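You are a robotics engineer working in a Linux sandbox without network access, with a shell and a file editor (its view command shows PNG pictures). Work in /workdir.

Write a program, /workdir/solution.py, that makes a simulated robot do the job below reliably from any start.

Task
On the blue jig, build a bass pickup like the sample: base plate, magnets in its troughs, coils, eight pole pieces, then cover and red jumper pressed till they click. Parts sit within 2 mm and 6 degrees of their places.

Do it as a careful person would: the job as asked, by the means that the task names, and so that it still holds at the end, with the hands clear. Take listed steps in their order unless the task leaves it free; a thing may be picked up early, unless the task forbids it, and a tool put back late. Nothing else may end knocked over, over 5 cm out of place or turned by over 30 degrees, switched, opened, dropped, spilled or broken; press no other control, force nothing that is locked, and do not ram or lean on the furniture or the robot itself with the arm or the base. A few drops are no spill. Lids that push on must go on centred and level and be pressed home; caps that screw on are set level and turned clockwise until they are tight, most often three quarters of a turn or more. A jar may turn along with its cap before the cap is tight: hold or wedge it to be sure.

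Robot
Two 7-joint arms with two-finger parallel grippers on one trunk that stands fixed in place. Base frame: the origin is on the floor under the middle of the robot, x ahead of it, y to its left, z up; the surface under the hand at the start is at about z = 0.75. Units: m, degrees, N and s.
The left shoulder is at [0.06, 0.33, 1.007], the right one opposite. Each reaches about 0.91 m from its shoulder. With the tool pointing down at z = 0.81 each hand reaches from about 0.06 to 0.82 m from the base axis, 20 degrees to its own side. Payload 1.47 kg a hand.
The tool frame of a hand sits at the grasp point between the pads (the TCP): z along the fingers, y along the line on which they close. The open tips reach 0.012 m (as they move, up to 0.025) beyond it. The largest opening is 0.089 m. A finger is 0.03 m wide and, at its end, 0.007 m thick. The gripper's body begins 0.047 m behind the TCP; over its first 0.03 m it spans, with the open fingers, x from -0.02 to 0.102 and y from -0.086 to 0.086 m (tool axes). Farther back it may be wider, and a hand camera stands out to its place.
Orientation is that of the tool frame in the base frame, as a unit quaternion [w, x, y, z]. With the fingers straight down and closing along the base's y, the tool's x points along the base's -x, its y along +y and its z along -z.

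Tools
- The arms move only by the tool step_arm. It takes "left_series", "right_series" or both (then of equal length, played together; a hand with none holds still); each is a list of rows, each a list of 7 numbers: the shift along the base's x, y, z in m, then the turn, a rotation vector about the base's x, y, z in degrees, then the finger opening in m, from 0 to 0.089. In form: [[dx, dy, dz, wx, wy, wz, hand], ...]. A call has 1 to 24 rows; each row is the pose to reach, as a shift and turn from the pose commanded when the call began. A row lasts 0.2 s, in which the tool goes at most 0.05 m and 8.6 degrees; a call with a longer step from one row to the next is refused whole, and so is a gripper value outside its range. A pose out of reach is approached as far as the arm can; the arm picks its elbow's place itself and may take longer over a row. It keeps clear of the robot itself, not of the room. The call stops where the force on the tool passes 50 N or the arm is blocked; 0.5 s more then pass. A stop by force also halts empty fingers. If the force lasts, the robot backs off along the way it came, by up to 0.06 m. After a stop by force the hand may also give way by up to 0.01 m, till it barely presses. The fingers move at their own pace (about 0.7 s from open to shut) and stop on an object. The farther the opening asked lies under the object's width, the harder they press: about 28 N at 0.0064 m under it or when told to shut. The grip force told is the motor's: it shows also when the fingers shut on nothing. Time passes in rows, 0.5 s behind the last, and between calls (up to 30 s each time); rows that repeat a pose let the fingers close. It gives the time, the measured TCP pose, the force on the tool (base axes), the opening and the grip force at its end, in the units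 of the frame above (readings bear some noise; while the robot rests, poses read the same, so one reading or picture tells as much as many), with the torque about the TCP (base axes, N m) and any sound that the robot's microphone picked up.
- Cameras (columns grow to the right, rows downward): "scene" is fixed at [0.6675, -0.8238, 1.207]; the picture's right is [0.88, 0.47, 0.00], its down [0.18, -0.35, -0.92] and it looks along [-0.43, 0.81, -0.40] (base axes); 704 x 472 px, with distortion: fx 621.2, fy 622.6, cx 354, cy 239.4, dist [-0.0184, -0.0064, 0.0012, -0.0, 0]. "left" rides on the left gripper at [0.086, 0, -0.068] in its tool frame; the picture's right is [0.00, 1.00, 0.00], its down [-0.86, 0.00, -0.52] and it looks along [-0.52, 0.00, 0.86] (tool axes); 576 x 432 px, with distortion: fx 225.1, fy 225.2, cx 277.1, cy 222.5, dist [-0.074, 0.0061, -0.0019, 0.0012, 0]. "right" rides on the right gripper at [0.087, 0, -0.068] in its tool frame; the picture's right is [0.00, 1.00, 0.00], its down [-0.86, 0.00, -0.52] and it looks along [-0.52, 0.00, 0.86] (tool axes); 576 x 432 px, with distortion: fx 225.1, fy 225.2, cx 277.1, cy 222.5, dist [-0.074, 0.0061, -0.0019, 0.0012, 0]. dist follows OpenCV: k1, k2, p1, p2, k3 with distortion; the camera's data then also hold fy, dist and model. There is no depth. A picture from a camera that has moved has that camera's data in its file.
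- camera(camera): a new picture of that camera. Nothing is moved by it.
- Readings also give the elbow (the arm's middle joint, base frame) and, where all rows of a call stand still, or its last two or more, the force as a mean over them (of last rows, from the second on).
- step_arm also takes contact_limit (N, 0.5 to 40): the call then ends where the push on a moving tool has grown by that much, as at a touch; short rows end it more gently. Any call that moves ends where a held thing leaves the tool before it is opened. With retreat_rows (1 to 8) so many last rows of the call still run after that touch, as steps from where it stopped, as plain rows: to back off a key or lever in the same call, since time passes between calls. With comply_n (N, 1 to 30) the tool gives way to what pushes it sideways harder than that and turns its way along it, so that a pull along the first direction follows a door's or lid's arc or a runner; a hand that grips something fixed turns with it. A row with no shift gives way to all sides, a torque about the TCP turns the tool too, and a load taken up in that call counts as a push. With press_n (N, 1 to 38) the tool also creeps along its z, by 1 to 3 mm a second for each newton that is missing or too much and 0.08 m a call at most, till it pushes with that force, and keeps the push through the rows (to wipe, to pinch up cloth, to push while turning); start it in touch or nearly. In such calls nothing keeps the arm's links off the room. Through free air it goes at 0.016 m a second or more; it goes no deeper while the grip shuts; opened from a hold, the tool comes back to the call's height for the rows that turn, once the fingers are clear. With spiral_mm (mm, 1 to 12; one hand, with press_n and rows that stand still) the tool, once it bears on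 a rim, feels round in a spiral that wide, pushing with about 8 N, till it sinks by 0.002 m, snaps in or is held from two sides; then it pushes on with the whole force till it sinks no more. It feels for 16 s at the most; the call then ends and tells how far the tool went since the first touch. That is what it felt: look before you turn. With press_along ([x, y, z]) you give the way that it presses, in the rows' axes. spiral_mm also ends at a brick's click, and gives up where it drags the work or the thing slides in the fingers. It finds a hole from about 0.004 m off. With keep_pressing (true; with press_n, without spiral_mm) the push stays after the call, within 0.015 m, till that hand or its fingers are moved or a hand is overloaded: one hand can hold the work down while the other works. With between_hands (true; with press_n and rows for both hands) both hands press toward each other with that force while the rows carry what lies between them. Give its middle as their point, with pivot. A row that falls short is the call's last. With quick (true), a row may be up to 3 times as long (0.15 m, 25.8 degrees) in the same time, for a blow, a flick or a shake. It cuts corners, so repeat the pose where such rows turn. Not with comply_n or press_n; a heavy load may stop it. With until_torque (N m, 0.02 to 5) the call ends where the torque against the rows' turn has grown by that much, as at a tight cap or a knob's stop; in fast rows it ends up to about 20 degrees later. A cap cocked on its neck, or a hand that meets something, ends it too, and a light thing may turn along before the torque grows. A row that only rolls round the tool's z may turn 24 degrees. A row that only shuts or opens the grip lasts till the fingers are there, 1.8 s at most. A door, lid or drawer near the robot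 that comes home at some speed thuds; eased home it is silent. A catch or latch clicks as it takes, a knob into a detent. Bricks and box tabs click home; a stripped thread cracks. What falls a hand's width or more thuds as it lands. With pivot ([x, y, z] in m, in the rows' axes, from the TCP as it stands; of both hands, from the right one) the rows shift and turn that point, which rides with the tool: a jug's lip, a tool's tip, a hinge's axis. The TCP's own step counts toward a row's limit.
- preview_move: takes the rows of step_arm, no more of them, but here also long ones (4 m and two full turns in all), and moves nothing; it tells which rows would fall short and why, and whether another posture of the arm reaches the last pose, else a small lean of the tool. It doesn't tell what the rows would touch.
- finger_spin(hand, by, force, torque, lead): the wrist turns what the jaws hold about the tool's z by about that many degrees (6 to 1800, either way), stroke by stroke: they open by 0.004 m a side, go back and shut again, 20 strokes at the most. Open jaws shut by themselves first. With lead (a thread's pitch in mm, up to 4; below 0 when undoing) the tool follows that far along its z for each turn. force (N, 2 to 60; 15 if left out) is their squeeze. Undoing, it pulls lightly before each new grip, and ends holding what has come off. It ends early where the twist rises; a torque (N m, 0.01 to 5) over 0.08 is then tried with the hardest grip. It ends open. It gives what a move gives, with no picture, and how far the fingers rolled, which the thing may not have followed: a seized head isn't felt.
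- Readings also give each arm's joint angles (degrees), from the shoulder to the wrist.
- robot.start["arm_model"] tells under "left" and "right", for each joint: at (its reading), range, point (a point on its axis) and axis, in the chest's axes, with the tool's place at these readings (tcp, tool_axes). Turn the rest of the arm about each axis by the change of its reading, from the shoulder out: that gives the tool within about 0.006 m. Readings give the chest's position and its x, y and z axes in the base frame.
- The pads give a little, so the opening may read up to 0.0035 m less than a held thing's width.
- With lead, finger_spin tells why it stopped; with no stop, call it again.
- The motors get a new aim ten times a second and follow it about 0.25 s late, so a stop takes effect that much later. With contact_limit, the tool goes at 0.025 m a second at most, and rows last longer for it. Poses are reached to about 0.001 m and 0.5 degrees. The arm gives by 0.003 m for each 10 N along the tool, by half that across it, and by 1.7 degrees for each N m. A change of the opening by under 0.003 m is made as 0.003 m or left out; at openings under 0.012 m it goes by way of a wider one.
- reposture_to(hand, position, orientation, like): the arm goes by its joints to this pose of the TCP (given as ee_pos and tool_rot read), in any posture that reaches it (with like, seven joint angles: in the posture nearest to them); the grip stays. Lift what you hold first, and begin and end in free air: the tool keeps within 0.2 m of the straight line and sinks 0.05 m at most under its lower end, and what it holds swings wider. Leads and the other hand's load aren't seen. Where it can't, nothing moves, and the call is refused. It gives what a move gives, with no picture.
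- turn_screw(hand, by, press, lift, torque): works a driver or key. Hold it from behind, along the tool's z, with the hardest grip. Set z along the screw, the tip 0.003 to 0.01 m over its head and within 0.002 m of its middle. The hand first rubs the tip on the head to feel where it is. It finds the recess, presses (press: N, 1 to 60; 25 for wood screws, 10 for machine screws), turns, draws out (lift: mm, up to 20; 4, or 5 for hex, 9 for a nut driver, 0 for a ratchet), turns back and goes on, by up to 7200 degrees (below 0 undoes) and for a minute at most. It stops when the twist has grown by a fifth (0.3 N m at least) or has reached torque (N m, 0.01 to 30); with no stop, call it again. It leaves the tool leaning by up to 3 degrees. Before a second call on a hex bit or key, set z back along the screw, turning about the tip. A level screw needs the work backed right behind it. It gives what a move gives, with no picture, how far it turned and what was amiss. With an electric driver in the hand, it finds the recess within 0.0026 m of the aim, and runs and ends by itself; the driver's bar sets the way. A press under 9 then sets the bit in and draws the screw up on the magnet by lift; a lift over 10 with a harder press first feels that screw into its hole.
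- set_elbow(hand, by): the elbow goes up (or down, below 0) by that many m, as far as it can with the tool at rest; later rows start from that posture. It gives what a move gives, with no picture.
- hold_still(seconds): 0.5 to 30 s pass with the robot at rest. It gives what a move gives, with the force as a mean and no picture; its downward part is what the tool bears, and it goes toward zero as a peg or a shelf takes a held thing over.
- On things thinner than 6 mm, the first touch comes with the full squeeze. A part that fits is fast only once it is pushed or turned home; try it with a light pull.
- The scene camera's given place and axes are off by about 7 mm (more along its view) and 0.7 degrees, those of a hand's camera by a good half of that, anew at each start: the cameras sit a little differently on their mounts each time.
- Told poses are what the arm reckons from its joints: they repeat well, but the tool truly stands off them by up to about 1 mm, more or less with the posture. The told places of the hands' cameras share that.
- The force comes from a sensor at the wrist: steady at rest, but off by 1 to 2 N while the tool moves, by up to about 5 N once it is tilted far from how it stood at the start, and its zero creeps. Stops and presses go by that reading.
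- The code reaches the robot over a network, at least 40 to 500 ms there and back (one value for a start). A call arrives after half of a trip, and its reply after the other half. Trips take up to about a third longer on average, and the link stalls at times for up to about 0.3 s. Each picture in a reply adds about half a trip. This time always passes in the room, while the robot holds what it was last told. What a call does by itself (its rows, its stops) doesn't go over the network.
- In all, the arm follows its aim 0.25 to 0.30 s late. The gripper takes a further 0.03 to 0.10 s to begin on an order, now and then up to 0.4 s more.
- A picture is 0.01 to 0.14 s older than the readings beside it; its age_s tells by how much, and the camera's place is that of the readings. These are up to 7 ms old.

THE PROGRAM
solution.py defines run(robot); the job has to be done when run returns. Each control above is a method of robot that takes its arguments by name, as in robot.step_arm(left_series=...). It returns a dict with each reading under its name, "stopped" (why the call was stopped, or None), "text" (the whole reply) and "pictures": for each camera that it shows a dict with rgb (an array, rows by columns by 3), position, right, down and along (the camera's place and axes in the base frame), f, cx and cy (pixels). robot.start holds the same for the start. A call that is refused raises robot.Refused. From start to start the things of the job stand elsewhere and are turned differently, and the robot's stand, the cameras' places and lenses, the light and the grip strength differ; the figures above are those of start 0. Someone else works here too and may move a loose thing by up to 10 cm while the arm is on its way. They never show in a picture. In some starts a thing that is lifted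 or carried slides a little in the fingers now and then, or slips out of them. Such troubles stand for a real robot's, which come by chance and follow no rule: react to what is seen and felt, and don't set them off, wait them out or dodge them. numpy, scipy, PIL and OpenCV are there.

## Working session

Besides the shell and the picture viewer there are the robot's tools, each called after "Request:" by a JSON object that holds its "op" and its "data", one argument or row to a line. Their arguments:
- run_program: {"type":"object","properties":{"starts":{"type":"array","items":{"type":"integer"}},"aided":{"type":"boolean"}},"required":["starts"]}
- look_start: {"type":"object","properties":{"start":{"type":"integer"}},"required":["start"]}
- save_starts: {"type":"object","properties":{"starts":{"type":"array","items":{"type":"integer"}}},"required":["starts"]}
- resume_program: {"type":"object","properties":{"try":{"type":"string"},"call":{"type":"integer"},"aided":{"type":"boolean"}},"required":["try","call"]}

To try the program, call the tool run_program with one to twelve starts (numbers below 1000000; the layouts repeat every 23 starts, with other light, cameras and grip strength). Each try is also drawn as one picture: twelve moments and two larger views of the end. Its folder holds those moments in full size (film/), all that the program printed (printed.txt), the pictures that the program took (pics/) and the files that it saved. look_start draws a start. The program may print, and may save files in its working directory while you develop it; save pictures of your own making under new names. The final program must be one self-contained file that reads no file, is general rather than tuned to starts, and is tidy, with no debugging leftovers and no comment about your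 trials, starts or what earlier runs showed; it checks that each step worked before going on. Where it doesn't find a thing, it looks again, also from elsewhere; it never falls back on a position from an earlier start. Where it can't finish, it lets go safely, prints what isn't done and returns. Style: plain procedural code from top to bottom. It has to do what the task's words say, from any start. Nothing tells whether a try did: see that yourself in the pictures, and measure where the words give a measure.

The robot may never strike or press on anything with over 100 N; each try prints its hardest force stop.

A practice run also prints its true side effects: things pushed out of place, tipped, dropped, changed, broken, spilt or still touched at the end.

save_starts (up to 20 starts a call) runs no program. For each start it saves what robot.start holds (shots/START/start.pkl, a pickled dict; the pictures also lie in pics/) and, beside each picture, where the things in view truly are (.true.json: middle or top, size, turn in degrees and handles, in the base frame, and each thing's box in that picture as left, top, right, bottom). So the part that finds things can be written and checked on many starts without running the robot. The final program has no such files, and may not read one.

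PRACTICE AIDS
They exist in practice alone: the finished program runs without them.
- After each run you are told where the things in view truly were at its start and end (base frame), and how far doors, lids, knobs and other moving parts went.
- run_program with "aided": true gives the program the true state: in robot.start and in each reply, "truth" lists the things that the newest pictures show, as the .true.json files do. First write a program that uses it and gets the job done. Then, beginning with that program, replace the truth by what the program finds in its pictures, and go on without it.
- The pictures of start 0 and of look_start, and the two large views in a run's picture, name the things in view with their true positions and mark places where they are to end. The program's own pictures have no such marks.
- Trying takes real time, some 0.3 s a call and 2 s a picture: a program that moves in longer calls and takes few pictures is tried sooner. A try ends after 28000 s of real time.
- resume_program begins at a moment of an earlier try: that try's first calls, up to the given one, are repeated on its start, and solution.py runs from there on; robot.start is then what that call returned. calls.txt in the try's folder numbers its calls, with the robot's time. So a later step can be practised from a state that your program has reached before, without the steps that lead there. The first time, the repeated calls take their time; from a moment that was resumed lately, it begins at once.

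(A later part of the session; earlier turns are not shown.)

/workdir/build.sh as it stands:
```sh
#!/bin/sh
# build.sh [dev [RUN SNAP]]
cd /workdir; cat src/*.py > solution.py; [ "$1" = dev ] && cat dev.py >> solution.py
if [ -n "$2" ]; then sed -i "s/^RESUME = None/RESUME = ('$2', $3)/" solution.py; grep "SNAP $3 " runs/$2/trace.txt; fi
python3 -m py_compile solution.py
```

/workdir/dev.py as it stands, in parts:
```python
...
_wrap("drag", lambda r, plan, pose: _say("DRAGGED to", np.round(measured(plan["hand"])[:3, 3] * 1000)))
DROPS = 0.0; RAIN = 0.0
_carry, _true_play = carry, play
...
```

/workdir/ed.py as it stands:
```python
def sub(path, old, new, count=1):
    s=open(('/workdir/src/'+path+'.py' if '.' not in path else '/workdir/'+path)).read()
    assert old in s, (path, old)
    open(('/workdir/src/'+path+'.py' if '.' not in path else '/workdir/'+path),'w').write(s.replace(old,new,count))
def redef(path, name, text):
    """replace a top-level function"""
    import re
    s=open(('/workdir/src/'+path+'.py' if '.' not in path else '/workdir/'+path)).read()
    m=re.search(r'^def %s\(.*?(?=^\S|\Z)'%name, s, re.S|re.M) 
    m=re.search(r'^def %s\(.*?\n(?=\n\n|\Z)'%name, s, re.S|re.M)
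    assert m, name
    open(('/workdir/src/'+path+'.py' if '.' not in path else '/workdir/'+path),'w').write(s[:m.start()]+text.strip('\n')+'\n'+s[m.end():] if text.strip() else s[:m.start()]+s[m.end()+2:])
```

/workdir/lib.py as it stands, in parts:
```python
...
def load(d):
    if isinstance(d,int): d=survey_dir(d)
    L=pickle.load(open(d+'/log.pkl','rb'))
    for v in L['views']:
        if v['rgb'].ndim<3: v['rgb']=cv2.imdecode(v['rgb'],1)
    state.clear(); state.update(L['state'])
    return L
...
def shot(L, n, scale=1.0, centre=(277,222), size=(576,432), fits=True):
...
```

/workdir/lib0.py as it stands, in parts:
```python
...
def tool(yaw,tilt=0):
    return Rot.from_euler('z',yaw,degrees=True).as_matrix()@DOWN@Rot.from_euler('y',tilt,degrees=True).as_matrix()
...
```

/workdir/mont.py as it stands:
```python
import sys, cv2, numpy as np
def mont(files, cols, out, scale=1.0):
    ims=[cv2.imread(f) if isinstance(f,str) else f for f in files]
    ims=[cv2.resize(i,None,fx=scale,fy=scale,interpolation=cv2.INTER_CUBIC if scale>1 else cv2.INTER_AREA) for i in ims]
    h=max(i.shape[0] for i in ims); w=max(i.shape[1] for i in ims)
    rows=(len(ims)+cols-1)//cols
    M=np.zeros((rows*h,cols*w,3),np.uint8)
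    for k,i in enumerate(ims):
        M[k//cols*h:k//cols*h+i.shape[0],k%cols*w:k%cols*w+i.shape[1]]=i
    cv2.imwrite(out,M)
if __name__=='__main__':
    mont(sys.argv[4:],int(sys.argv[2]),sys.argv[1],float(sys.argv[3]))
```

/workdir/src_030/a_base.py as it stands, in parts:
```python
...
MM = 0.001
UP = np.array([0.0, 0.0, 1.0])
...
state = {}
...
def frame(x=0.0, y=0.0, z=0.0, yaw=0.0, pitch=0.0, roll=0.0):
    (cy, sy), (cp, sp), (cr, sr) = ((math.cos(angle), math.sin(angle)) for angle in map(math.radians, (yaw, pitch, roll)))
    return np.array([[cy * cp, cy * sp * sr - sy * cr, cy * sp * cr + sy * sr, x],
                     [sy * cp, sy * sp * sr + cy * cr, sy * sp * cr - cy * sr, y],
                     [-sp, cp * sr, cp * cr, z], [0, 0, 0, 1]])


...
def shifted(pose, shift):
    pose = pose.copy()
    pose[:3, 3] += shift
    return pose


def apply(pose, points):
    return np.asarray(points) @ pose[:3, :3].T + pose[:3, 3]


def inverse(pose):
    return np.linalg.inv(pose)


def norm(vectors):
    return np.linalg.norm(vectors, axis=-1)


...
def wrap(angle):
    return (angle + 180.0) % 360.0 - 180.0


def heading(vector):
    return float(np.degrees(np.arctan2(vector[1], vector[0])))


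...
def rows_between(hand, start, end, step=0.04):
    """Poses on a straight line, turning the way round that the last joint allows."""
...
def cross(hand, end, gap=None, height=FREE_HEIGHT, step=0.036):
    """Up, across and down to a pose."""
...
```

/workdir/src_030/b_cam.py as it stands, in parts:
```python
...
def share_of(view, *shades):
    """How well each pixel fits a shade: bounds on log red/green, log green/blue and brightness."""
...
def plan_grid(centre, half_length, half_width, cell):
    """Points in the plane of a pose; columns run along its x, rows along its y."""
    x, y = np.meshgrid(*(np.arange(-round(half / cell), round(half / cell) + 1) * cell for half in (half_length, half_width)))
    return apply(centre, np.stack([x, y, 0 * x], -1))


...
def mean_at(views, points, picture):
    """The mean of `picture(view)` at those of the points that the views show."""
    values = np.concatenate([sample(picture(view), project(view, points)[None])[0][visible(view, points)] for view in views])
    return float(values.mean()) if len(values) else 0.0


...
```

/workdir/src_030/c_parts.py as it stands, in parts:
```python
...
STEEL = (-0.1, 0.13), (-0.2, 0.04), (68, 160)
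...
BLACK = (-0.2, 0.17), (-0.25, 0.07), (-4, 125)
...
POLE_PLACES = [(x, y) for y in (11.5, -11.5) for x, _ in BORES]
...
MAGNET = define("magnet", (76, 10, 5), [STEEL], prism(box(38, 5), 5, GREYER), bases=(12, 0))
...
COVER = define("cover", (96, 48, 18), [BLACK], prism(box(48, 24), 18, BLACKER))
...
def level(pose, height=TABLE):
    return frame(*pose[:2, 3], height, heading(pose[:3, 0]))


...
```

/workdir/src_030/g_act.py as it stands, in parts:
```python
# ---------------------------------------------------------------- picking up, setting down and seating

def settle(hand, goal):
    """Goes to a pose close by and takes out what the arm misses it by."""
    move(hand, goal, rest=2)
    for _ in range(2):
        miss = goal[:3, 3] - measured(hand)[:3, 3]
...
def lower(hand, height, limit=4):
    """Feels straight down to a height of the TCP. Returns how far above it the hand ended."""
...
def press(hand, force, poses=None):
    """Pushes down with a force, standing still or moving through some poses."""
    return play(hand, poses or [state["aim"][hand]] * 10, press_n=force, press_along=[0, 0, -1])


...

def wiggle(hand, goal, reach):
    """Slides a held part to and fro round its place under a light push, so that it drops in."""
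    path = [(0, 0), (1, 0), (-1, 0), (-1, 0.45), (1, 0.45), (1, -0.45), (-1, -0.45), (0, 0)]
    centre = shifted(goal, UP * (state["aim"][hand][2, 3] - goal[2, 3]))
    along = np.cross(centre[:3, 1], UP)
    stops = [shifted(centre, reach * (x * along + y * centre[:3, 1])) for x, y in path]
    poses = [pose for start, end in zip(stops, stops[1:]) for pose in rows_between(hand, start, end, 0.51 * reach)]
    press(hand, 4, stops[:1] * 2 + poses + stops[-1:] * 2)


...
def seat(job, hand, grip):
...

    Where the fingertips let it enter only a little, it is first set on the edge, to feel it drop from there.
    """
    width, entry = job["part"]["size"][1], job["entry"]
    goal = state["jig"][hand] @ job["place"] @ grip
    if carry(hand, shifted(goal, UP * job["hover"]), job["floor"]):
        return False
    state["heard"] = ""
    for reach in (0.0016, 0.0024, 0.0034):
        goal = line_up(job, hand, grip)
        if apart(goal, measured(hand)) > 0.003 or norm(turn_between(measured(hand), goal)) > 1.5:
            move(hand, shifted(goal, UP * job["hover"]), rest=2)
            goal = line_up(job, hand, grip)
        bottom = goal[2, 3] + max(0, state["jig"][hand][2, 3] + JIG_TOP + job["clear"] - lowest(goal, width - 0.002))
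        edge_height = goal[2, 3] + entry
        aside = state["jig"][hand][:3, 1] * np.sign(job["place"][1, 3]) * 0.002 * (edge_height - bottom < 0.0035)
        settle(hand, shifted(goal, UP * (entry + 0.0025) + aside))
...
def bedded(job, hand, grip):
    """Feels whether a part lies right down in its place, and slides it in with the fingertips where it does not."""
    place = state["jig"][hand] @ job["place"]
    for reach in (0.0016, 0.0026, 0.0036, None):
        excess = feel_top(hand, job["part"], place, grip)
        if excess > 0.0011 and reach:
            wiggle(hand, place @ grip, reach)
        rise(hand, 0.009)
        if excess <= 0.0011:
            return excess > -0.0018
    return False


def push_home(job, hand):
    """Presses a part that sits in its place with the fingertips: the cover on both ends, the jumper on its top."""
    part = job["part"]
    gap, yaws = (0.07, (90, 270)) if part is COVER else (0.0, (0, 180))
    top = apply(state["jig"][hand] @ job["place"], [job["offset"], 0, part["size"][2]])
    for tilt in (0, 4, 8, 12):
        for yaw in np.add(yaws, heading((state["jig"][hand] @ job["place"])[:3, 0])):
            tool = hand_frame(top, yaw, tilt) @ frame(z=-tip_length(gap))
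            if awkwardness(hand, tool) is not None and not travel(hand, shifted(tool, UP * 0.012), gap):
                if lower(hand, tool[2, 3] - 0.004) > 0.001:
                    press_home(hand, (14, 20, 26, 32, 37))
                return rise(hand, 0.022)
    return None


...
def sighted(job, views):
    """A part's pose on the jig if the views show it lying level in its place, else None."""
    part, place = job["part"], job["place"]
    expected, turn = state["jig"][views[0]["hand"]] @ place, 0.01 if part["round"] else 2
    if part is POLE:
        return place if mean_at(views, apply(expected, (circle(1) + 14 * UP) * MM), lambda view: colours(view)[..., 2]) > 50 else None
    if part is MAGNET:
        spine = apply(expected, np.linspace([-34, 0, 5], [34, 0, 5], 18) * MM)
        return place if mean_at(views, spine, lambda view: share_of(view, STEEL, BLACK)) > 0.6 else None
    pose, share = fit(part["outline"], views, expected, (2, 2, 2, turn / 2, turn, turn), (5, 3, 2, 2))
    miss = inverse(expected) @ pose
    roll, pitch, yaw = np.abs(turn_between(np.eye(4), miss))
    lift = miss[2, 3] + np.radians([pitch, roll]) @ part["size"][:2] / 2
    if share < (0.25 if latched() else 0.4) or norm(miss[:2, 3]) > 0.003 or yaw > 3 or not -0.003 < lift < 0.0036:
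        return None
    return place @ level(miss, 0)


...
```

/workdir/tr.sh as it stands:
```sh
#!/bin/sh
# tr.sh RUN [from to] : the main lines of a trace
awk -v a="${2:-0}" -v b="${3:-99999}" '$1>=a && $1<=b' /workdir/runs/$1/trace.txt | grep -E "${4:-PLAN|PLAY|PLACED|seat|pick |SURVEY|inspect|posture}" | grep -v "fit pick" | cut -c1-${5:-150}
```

```bash
cd /workdir && ./tr.sh 030_start136 1288 1480 "." 150 | grep -v "refine\|sight_jig" | head -70; cat t_views.py; python3 - <<'E'
from lib import *
L=load('runs/030_start136')
for n in (149,157,167,177,183):
    T=L['truth'][n]; print(n)
    for t in T:
        if t['name'] in('wound coil','base plate','blue jig','pickup cover') or (t['name']=='pole piece'):
            print('   ',t['name'][:6],np.round(apply(inverse(state['bench']),t['centre'])*1000,1),t['yaw'],t['tilt'],end=';')
    print()
E
```

```text
1288 v173   wiggle 0.0016 z 812.10 [0.2 1.6 5.4|-0.1 -0.1 0.1]
1289 v174   fit line_up 324 [-0.4 0.6 0.3|-0.0 0.1 0.1] 0.73
1289 v174   fit line_up 324 [-0.4 0.5 0.2|-0.0 0.0 0.2] 0.74
1289 v174   goal z 799.34 [-0.5 0.5 0.2|0.0 0.0 0.2]
1290 v174   settle [-0.3 -0.3 -0.3|0.1 -0.1 -0.1]
1291 v174   lower left 16.56 touch z 813.90 F [-0.6 -1.  -0.3]
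1297 v174   wiggle 0.0024 z 813.10 [-0.5 0.3 4.7|-0.2 -0.1 0.1]
1298 v175   fit line_up 324 [0.2 0.5 0.1|-0.0 0.1 -0.0] 0.71
1298 v175   fit line_up 324 [0.2 0.5 0.2|-0.0 0.1 0.0] 0.71
1298 v175   goal z 799.30 [-0.6 0.4 0.3|0.0 0.1 0.0]
1301 v175   lower left 16.60 touch z 813.90 F [-0.6 -1.1 -0.3]
1306 v175   wiggle 0.0034 z 813.40 [0.6 0.2 4.4|0.2 0.0 -0.2]
1307 v175 seat False
1319 v175   lower left 2.74 touch z 778.50 F [-1.1 -0.8 -0.2]
1329 v177   fit sighted 324 [-1.1 2.1 -0.1|-0.4 0.5 0.2] 0.50
1329 v177   sighted cover check_for_fallen [-0.  1.] True
1340 v179   fit sighted 324 [-0.9 2.0 -0.1|-0.2 0.8 0.1] 0.51
1340 v179   sighted cover secure [-0.  1.] True
1345 v179   lower left 1.28  z 804.70 F [-0.5 -1.   1.1]
1354 v179   PLAY right {'press_n': 26, 'press_along': [0, 0, -1]} None at [721.  -95.5 803.2] F [-6.7 -4.7 25.4] 
1357 v179   PLAY right {'press_n': 32, 'press_along': [0, 0, -1]} None at [721.4 -95.6 799.4] F [-10.9  -6.3  32.6] 
1360 v179   PLAY right {'press_n': 2, 'press_along': [0, 0, -1]} stopped in row 10 (right hand): the held thing left the tool; the commanded pose is n
1361 v179 PLACED cover None
1365 v181 inspect cover [717. -95. 771.] EMPTY_COVER [620.3 -128.8 749.5|-0.0 -0.0 90.0]
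1365 v181 PLAN right direct tilt 0 skew 0  clash 0.0 
1374 v182   lower left -0.84  z 777.50 F [-0.3 -1.3 -0.5]
1377 v182 pick True [-0.9 0.0 0.6|0.0 0.1 -0.0] gap 48.8 F [-0.4 -1.2 -0.8]
1384 v183   fit line_up 324 [0.5 1.2 -0.0|-0.1 -0.3 0.5] 0.60
1384 v183   fit line_up 324 [0.4 1.2 -0.2|-0.0 -0.0 0.4] 0.61
1384 v183   goal z 798.53 [-1.1 0.9 -0.0|0.0 -0.0 0.4]
1388 v183   settle [-0.1 -0.5 0.1|-0.2 -0.0 -0.1]
1389 v183   lower left 17.07 touch z 813.60 F [-0.7 -1.1  0.1]
1394 v183   wiggle 0.0016 z 811.90 [-0.2 0.5 5.3|-0.3 0.0 -0.1]
1396 v184   fit line_up 324 [0.3 0.7 -0.2|-0.0 0.3 0.2] 0.63
1396 v184   fit line_up 324 [0.4 0.7 -0.1|-0.0 0.1 0.3] 0.64
1396 v184   goal z 798.73 [-1.0 0.7 -0.2|0.0 0.1 0.3]
1397 v184   settle [-0.2 0.3 0.7|-0.0 -0.1 0.0]
1398 v184   lower left 16.57 touch z 813.30 F [-0.9 -1.1  0.1]
1404 v184   wiggle 0.0024 z 812.30 [-0.8 0.9 4.9|-0.1 -0.1 0.0]
1405 v185   fit line_up 324 [0.5 1.1 0.7|-0.1 -0.7 0.5] 0.63
1405 v185   fit line_up 324 [-0.1 0.8 -0.1|-0.0 0.0 0.3] 0.57
1405 v185   goal z 798.61 [-0.5 0.9 -0.1|0.0 0.0 0.2]
1406 v185   settle [-0.2 0.3 -0.5|0.4 0.3 -0.4]
1407 v185   lower left 17.39 touch z 814.00 F [-0.7 -1.9  0.3]
1413 v185   wiggle 0.0034 z 799.90 [-0.1 0.2 17.2|-0.0 0.1 0.1]
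1426 v185   PLAY right {'press_n': 26, 'press_along': [0, 0, -1]} None at [716.1 -93.6 798.5] F [-17.6  -5.8  26.2] heard: snap
1428 v185 seat True
1438 v187   fit sighted 324 [0.5 -1.0 -1.1|0.0 -0.6 0.4] 0.77
1438 v187   sighted cover secure [-0.  1.] True
1438 v187 PLACED cover [0.5 -1.0 0.0|0.0 0.0 0.4]
1438 v187 SNAP 14 call 777
1447 v190   fit closed_end_first 144 [0.4 -0.5 -0.0|0.0 0.0 -1.4] 0.53
1454 v191   fit closed_end_first 144 [0.8 0.1 0.0|-0.0 0.0 0.7] 0.63
1454 v191 inspect red jumper [ 567. -182.  750.] LYING_JUMPER [567.5 -182.8 749.9|0.0 0.0 -20.3]
1454 v191 PLAN right fetch tilt 0 skew 0  clash 0.0 [ 48. -80.  27.]
1464 v192   lower left -0.40  z 776.00 F [-0.4 -1.1 -0.7]
1467 v192 pick True [-0.2 -0.0 0.3|-0.0 0.1 -0.0] gap 15.2 F [-0.6 -1.3 -0.6]
1474 v192   lower left 2.45 touch z 776.00 F [-0.6 -1.2 -0.3]
"""t_views.py RUN start n n n ... : crops round the jig"""
from lib import *
L=load('runs/%s_start%s'%(sys.argv[1],sys.argv[2])); ims=[]
for n in map(int,sys.argv[3:]):
    ims.append(shot(L,n,2.2,apply(state['bench'],[0,0,0.035]),(400,300),fits=False))
while len(ims)%4: ims.append(ims[0]*0)
cv2.imwrite('v/a.png',np.vstack([np.hstack(ims[i:i+4]) for i in range(0,len(ims),4)]))
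149
    base p [ 0.1  0.7 22. ] -90.0 0;    wound  [  0.  -10.3  29. ] -90.0 0;    wound  [ 0.1 11.7 29. ] 90.0 0;    pole p [28.1 11.7 32. ] -145.0 0;    pole p [ 9.1 11.7 32. ] -56.0 0;    pole p [-28.9  11.7  32. ] 101.0 0;    pole p [-10.  -10.3  32. ] -169.0 0;    pole p [-29.  -10.3  32. ] -146.0 0;    pole p [-9.9 11.7 32. ] -101.0 0;    pole p [  9.  -10.3  32. ] -38.0 0;    pole p [29.  -9.3 32. ] 11.0 0;    pickup [180.1  25.4   9. ] -163.0 0;    blue j [ 0.1 -0.3 12. ] -90.0 0;
157
    base p [ 0.1  0.7 22. ] -90.0 0;    wound  [  0.  -10.3  29. ] -89.0 0;    wound  [ 0.1 11.7 29. ] 90.0 0;    pole p [28.1 11.7 32. ] -146.0 0;    pole p [ 9.1 11.7 32. ] -56.0 0;    pole p [-28.9  11.7  32. ] 101.0 0;    pole p [ -9.  -10.3  32. ] -169.0 0;    pole p [-29.  -10.3  32. ] -146.0 0;    pole p [-9.9 11.7 32. ] -101.0 0;    pole p [ 10.  -10.3  32. ] -38.0 0;    pole p [ 29.  -10.3  32. ] 11.0 0;    pickup [ 45.9 -95.4   9. ] 90.0 0;    blue j [ 0.1 -0.3 12. ] -90.0 0;
167
    base p [ 1.1  0.7 22. ] -90.0 0;    wound  [  1.  -10.3  29. ] -90.0 0;    wound  [ 1.1 11.7 29. ] 90.0 0;    pole p [29.1 11.7 32. ] -147.0 0;    pole p [11.1 11.7 32. ] -56.0 0;    pole p [-27.9  11.7  32. ] 101.0 0;    pole p [ -9.  -10.3  32. ] -169.0 0;    pole p [-28.  -10.3  32. ] -146.0 0;    pole p [-7.9 11.7 32. ] -101.0 0;    pole p [ 10.  -10.3  32. ] -36.0 0;    pole p [ 29.  -10.3  32. ] 12.0 0;    pickup [ 33.9 -95.3   9. ] -90.0 0;    blue j [ 0.1 -0.3 12. ] -90.0 0;
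177
    base p [ 1.1  0.7 22. ] -90.0 0;    wound  [  1.  -10.3  29. ] -90.0 0;    wound  [ 1.1 11.7 29. ] 90.0 0;    pole p [29.1 11.7 32. ] -150.0 0;    pole p [10.1 11.7 32. ] -56.0 0;    pole p [-27.9  11.7  32. ] 104.0 0;    pole p [ -9.  -10.3  32. ] -169.0 0;    pole p [-28.  -10.3  32. ] -146.0 0;    pole p [-8.9 11.7 32. ] -101.0 0;    pole p [ 10.  -10.3  32. ] -34.0 0;    pole p [ 29.  -10.3  32. ] 12.0 0;    pickup [ 32.9 -95.3   9. ] 90.0 0;    blue j [ 0.1 -0.3 12. ] -90.0 0;
183
    base p [ 0.1  0.7 22. ] -90.0 0;    wound  [  0.  -11.3  29. ] -90.0 0;    wound  [ 0.1 10.7 29. ] 90.0 0;    pole p [28.1 11.7 32. ] -148.0 0;    pole p [10.1 11.7 32. ] -56.0 0;    pole p [-27.9  10.7  32. ] 107.0 0;    pole p [ -9.  -11.3  32. ] -169.0 0;    pole p [-28.  -11.3  32. ] -145.0 0;    pole p [-8.9 11.7 32. ] -101.0 0;    pole p [ 10.  -11.3  32. ] -34.0 0;    pole p [ 28.  -11.3  32. ] 13.0 0;    pickup [ 2.1  2.7 54. ] -89.0 0;    blue j [ 0.1 -0.3 12. ] -90.0 0;
```

```bash
cd /workdir && python3 - <<'E'
from lib import *
L=load('runs/030_start136')
ims=[shot(L,n,3.0,apply(state['bench'],[0,0,0.04]),(460,340),fits=True) for n in (149,153,157,163,173,185)]
cv2.imwrite('v/a.png',np.vstack([np.hstack(ims[:3]),np.hstack(ims[3:])]))
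for n in (153,154,155,163,164,165,173,174,175,183,184,185):
    T=L['truth'][n]; v=L['views'][n]
    c=[t for t in T if t['name']=='pickup cover'][0]; f=[f for f in L['fits'] if f[0]=='line_up' and n in f[1]][-1]
    print(n, np.round(apply(inverse(v['tool']),c['centre'])*1000,1), np.round(apply(inverse(v['tool']),apply(f[4],[0,0,0.009]))*1000,1), c['yaw'], '%.1f'%heading(f[4][:3,0]))
E
```

```text
153 [-1.5 -0.3 19.6] [-0.  -0.9 19.5] 90.0 -90.0
154 [-1.9  0.4 19.5] [-2.3 -0.6 19.6] 90.0 -90.0
155 [-1.8  0.2 19.4] [-1.9 -0.7 19.7] 90.0 -90.0
163 [ 2.1 -0.1 19.6] [ 1.5 -0.6 20.2] -90.0 -90.2
164 [ 1.6  0.2 19.4] [ 1.1 -0.8 20.1] -90.0 -89.9
165 [ 1.9  0.5 19.1] [ 1.  -0.5 19.8] -90.0 -90.1
173 [ 0.2 -0.  19.8] [ 0.4 -0.6 20. ] 90.0 -89.8
174 [ 1.  -0.2 19.7] [-0.3 -0.5 19.9] 90.0 -89.9
175 [ 1.2 -0.1 19.6] [ 0.3 -0.5 20. ] 89.0 -90.3
183 [ 1.3 -0.1 19.3] [ 1.2 -1.2 19.3] -89.0 -89.4
184 [ 1.4  0.6 18.6] [ 1.3 -0.7 19.2] -90.0 -90.6
185 [ 1.7 -0.2 19. ] [ 0.8 -0.8 19.2] -90.0 -90.1
```

View /workdir/v/a.png

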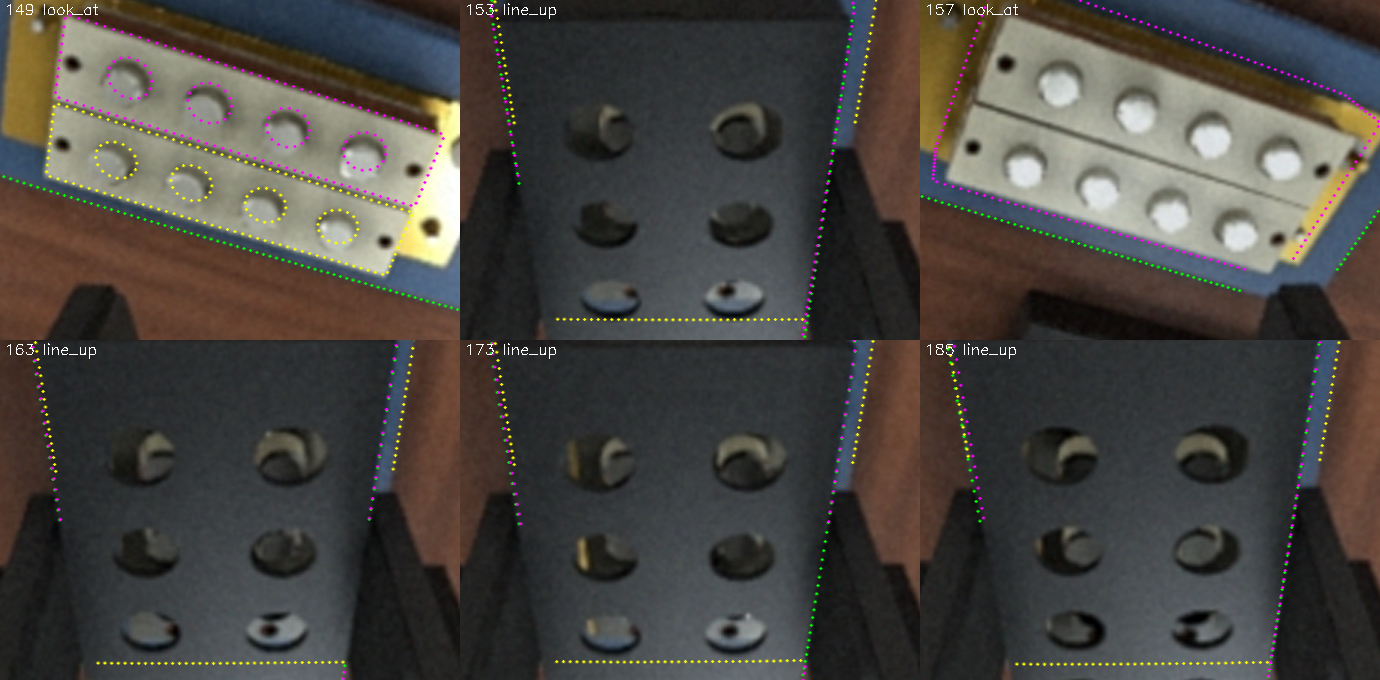

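```bash
cd /workdir && cat > t_wig.py <<'E'
"""t_wig.py RUNS: wiggles needed per seat, by part"""
import sys,glob,re,collections
C=collections.defaultdict(collections.Counter); B=collections.defaultdict(collections.Counter)
for run in sys.argv[1:]:
    for f in sorted(glob.glob('runs/%s_start*/trace.txt'%run)):
        name=None;n=0
        for l in open(f):
            w=l.split()
            if w[2]=='inspect': name=w[3]
            if w[2]=='pick': n=0
            if w[2]=='wiggle': n+=1
            if w[2]=='seat':
                C[name][(n,w[3][0])]+=1
                if w[3]=='False' and n==3: print(f[5:-10],w[0],name)
                n=0
            if w[2]=='PLACED': B[name][(n,'None' not in l)]+=1; n=0
for k in C: print(k,sorted(C[k].items()),'bedded',sorted(B[k].items()))
E
python3 t_wig.py 024 025 030
```

```text
024_start47 608 coil
024_start54 317 magnet
024_start54 400 magnet
024_start55 364 magnet
024_start68 1096 pole
025_start51 573 coil
025_start52 818 coil
025_start58 302 magnet
025_start59 324 magnet
025_start59 742 coil
025_start62 774 pole
025_start64 1199 cover
030_start136 1093 cover
030_start136 1200 cover
030_start136 1307 cover
030_start140 290 magnet
030_start140 453 magnet
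030_start142 280 magnet
030_start142 432 magnet
base [((0, 'F'), 3), ((0, 'T'), 35), ((1, 'T'), 1)] bedded [((0, True), 36)]
magnet [((1, 'T'), 38), ((2, 'T'), 27), ((3, 'F'), 9), ((3, 'T'), 7)] bedded [((0, True), 67), ((1, True), 2), ((2, True), 2), ((3, True), 1)]
coil [((0, 'F'), 2), ((0, 'T'), 25), ((1, 'T'), 42), ((2, 'T'), 8), ((3, 'F'), 4), ((3, 'T'), 1)] bedded [((0, False), 4), ((0, True), 72)]
pole [((0, 'F'), 2), ((0, 'T'), 123), ((1, 'T'), 122), ((2, 'T'), 23), ((3, 'F'), 2), ((3, 'T'), 20)] bedded [((0, False), 1), ((0, True), 288)]
cover [((0, 'T'), 6), ((1, 'T'), 16), ((2, 'T'), 8), ((3, 'F'), 4), ((3, 'T'), 5)] bedded [((0, False), 4), ((0, True), 35)]
red [((0, 'F'), 1), ((0, 'T'), 12), ((1, 'T'), 15), ((2, 'T'), 4), ((3, 'T'), 4)] bedded [((0, True), 35)]
```

```bash
cd /workdir && cat > t_wig2.py <<'E'
"""t_wig2.py RUNS: true offset of the held part after a wiggle that failed"""
from lib import *
import collections
NAME={'magnet':'magnet bar','coil':'wound coil','cover':'pickup cover','pole':'pole piece','red':'red jumper'}
R=collections.defaultdict(list)
for run in sys.argv[1:]:
    for f in sorted(glob.glob('runs/%s_start*/trace.txt'%run)):
        L=pickle.load(open(f[:-9]+'log.pkl','rb')); name=None;n=0;cur=[]
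        for l in open(f):
            w=l.split(); v=int(w[1][1:])
            if w[2]=='inspect': name=w[3]
            if w[2]=='pick': n=0;cur=[];seen=-1
            if w[2]=='wiggle': n+=1
            if w[2]=='goal' and n>len(cur) and name in NAME:
                T=L['truth'][v]; tool=L['views'][v]['tool']
                P=[t for t in T if t['name']=='base plate']; H=sorted([t for t in T if t['name']==NAME[name]],key=lambda t:norm(np.array(t['centre'])-tool[:3,3]))
                if not P or not H: cur.append(None); continue
                pl=level(L['state']['bench']); pl[:3,3]=P[0]['centre']; q=apply(inverse(pl),H[0]['centre'])*1000
                places={'magnet':[(0,11.25),(0,-11.25)],'coil':[(0,11.5),(0,-11.5)],'cover':[(0,0)],'pole':POLE_PLACES,'red':[(57,13)]}[name]
                d=min((q[:2]-p for p in places),key=norm); d=np.r_[d, wrap(2*(H[0]['yaw']-P[0]['yaw']))/2 if name not in('pole','red') else 0, H[0]['tilt']]
                cur.append(np.round(d,1)); R[name].append(d)
            if w[2]=='seat' and n==3 and w[3]=='False': print(f[5:-10],w[0],name,*cur)
for k,v in R.items(): v=np.array(v); print(k,len(v),'rms',np.round(np.sqrt((v**2).mean(0)),2),'mean',np.round(v.mean(0),2))
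E
python3 t_wig2.py 024 025 030
```

```text
024_start47 608 coil [-0.   0.2  0.   0. ] [-0.   0.2  0.   0. ]
024_start54 317 magnet [0.  0.1 0.  1. ] [0.7 0.8 1.  1. ]
024_start54 400 magnet [0.  0.1 0.  1. ] [0.  1.5 1.  1. ]
024_start55 364 magnet [2.  0.3 0.  0. ] [1.  1.3 0.  0. ]
024_start68 1096 pole [-2.3  0.9  0.   1. ] [-1.6  1.6  0.   1. ]
025_start51 573 coil [ 0.7 -0.5 -1.   0. ] [0.  0.2 0.  0. ]
025_start52 818 coil [ 1.  -0.5  0.   4. ] [-1.  -0.5  0.   4. ]
025_start58 302 magnet [ 0.7 -0.8  0.   0. ] [ 0.  -1.5  0.   0. ]
025_start59 324 magnet [0.1 1.5 1.  2. ] [-0.6  0.8  1.   2. ]
025_start59 742 coil [-0.1  0.2  1.   0. ] [-0.8  0.9  1.   0. ]
025_start62 774 pole [3.7 1.9 0.  0. ] [3.  1.2 0.  0. ]
025_start64 1199 cover [-4. -0. -1.  1.] [-4. -0. -1.  1.]
030_start136 1093 cover [0. 1. 0. 0.] [1. 1. 0. 1.]
030_start136 1200 cover [-0.  0.  0.  0.] [1. 1. 0. 0.]
030_start136 1307 cover [ 1. -0.  0.  0.] [ 1.  1. -1.  0.]
030_start140 290 magnet [-1.   0.8  0.   0. ] [-1.   0.8 -1.   0. ]
030_start140 453 magnet [-0.  -0.7 -1.   1. ] [-1.  -0.7 -1.   1. ]
030_start142 280 magnet [-0.7 -0.6  0.   2. ] [-1.4  0.1  0.   1. ]
030_start142 432 magnet [-1.4 -0.1  0.   0. ] [-1.4 -0.1  0.   0. ]
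magnet 59 rms [1.15 0.83 0.54 1.24] mean [-0.48  0.23  0.08  0.63]
pole 73 rms [ 2.71  1.27  0.   36.44] mean [-0.66  0.45  0.    7.81]
cover 32 rms [1.69 0.73 0.5  0.66] mean [-0.58  0.16  0.    0.31]
red 13 rms [1.63 1.25 0.   0.73] mean [0.67 0.54 0.   0.54]
coil 20 rms [0.71 0.88 0.63 4.16] mean [-0.16 -0.14 -0.1   1.7 ]
```

```bash
cd /workdir && cat > t_cov.py <<'E'
from t_case import *
out=[]
for run in sys.argv[1:]:
    for f in sorted(glob.glob('runs/%s_start*/trace.txt'%run)):
        rows=[l.split() for l in open(f) if 'sighted cover' in l]
        if not rows: continue
        L=load(f[:-10])
        for w in rows:
            n=int(w[1][1:]); views=L['views'][n-1:n+1]; jig=state['jig'][views[0]['hand']]
            c=[t for t in L['truth'][n] if t['name']=='pickup cover']; on=bool(c) and c[0]['centre'][2]>0.775
            face=plan_grid(jig@frame(z=0.0386),0.044,0.02,0.004).reshape(-1,3)
            out.append((on,round(mean_at(views,face,lambda v:share_of(v,STEEL,BLACK)),2),w[-1]))
print(sorted(out))
E
python3 t_cov.py 024 025 026 029 030; grep -h -A3 "sighted cover secure" runs/0[23]*/trace.txt | grep "lower left" | awk '{print $5}' | tr '\n' ' '; echo; grep -h -A3 "sighted red jumper secure" runs/0[23]*/trace.txt | grep "lower left" | awk '{print $5}' | tr '\n' ' '
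```

```text
[(False, 0.0, 'True'), (False, 0.01, 'True'), (False, 0.04, 'True'), (False, 0.04, 'True'), (False, 0.05, 'False'), (False, 0.05, 'True'), (False, 0.05, 'True'), (False, 0.06, 'False'), (False, 0.06, 'True'), (False, 0.06, 'True'), (False, 0.06, 'True'), (False, 0.06, 'True'), (False, 0.1, 'False'), (True, 0.83, 'True'), (True, 0.83, 'True'), (True, 0.84, 'True'), (True, 0.84, 'True'), (True, 0.84, 'True'), (True, 0.84, 'True'), (True, 0.84, 'True'), (True, 0.84, 'True'), (True, 0.85, 'True'), (True, 0.85, 'True'), (True, 0.85, 'True'), (True, 0.85, 'True'), (True, 0.85, 'True'), (True, 0.85, 'True'), (True, 0.85, 'True'), (True, 0.85, 'True'), (True, 0.85, 'True'), (True, 0.85, 'True'), (True, 0.85, 'True'), (True, 0.86, 'True'), (True, 0.86, 'True'), (True, 0.86, 'True'), (True, 0.86, 'True'), (True, 0.86, 'True'), (True, 0.86, 'True'), (True, 0.86, 'True'), (True, 0.86, 'True'), (True, 0.86, 'True'), (True, 0.86, 'True'), (True, 0.86, 'True'), (True, 0.86, 'True'), (True, 0.87, 'True'), (True, 0.87, 'True'), (True, 0.87, 'True'), (True, 0.87, 'True'), (True, 0.87, 'True'), (True, 0.87, 'True'), (True, 0.87, 'True'), (True, 0.87, 'True'), (True, 0.87, 'True'), (True, 0.87, 'True'), (True, 0.87, 'True'), (True, 0.87, 'True'), (True, 0.87, 'True'), (True, 0.87, 'True'), (True, 0.88, 'True'), (True, 0.88, 'True'), (True, 0.88, 'True'), (True, 0.88, 'True'), (True, 0.88, 'True'), (True, 0.89, 'True'), (True, 0.9, 'True'), (True, 0.9, 'True'), (True, 0.91, 'True')]
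17.88 0.98 1.38 1.18 1.18 1.28 
```

```bash
cd /workdir && python3 - <<'E'
from ed import *
sub('g_act','''# ---------------------------------------------------------------- picking up, setting down and seating

''','''# ---------------------------------------------------------------- picking up, setting down and seating

WIGGLES = (0.0016, 0.0009), (0.0024, 0.0017), (0.0034, 0.0026)


''')
redef('g_act','wiggle','''def wiggle(hand, goal, reach):
    """Slides a held part to and fro round its place under a light push, so that it drops in; `reach` is along and across."""
    path = np.multiply([(0, 0), (1, 0), (-1, 0), (-1, 1), (1, 1), (1, -1), (-1, -1), (0, 0)], reach)
    centre = shifted(goal, UP * (state["aim"][hand][2, 3] - goal[2, 3]))
    along = np.cross(centre[:3, 1], UP)
    stops = [shifted(centre, x * along + y * centre[:3, 1]) for x, y in path]
    poses = [pose for start, end in zip(stops, stops[1:]) for pose in rows_between(hand, start, end, 0.64 * reach[0])]
    press(hand, 4, stops[:1] * 2 + poses + stops[-1:] * 2)
''')
sub('g_act','for reach in (0.0016, 0.0024, 0.0034):','for reach in WIGGLES:')
sub('g_act','for reach in (0.0016, 0.0026, 0.0036, None):','for reach in (*WIGGLES, None):')
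sub('g_act','''    if part is MAGNET:
        spine = apply(expected, np.linspace([-34, 0, 5], [34, 0, 5], 18) * MM)
        return place if mean_at(views, spine, lambda view: share_of(view, STEEL, BLACK)) > 0.6 else None
''','''    if part is MAGNET or part is COVER:
        face = plan_grid(expected @ frame(z=part["size"][2]), *(part["size"][:2] / 2 - 0.004), 0.004).reshape(-1, 3)
        if mean_at(views, face, lambda view: share_of(view, STEEL, BLACK)) < 0.6:
            return None
    if part is MAGNET:
        return place
''')
sub('g_act','if lower(hand, tool[2, 3] - 0.004) > 0.001:','if lower(hand, tool[2, 3] - 0.004) > 0.0025:')
E
python3 - <<'E'
from lib import *
import numpy as np
for reach in WIGGLES:
    path = np.multiply([(0, 0), (1, 0), (-1, 0), (-1, 1), (1, 1), (1, -1), (-1, -1), (0, 0)], reach)
    print([4+sum(int(np.ceil(d/(k*reach[0]))) for d in norm(np.diff(path,axis=0))) for k in (0.51,0.64,0.68)])
E
grep -l "lower left 17.88" runs/0[23]*/trace.txt
```

```text
[26, 23, 20]
[26, 25, 22]
[26, 25, 22]
runs/023_start29/trace.txt
```

```bash
cd /workdir && python3 - <<'E'
from ed import *
sub('g_act','0.64 * reach[0])]\n    press(hand, 4, stops[:1] * 2 + poses + stops[-1:] * 2)','0.51 * reach[0])]\n    press(hand, 4, stops[:1] * 2 + poses)')
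E
./tr.sh 023_start29 0 9999 "cover|PLAY|lower left 17.88" 130 | tail -12; ./build.sh dev
```

```text
1367 v203   sighted cover check_for_fallen [1. 1.] True
1383 v205   sighted cover secure [1. 1.] True
1386 v205   lower left 17.88 touch z 820.00 F [-0.2  1.2  2.2]
1394 v205 PLACED cover None
1405 v207   refine cover [735.5 -41.7 776.2|2.3 -5.5 73.7] 0.58
1405 v207 inspect cover [721. -20. 750.] COVER [735.5 -41.7 776.2|2.3 -5.5 73.7]
1440 v210   refine cover [619.4 21.1 749.0|0.0 -0.0 75.8] 0.68
1440 v210 inspect cover [618.  20. 750.] COVER [619.4 21.1 749.0|0.0 -0.0 75.8]
1498 v214   PLAY left {'press_n': 22, 'press_along': [0, 0, -1]} None at [715.3  10.7 800.7] F [-12.9   8.8  21.5] heard: snap
1509 v216   sighted cover secure [1. 1.] True
1509 v216 PLACED cover [-0.5 -0.7 0.0|0.0 0.0 -0.3]
1624 v230   PLAY right {'press_n': 18, 'press_along': [0, 0, -1]} None at [728.8 -65.9 800.5] F [-7.3 -2.  17.9] heard: snap
```

```bash
cd /workdir && python3 - <<'E'
from ed import *
sub('g_act','if lower(hand, tool[2, 3] - 0.004) > 0.0025:','if 0.0025 < lower(hand, tool[2, 3] - 0.004) < 0.01:')
E
sed -i 's/^DROPS = 0.0; RAIN = 0.0/DROPS = 0.4; RAIN = 0.0/' dev.py; ./build.sh dev
```

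```text
(no output)
```

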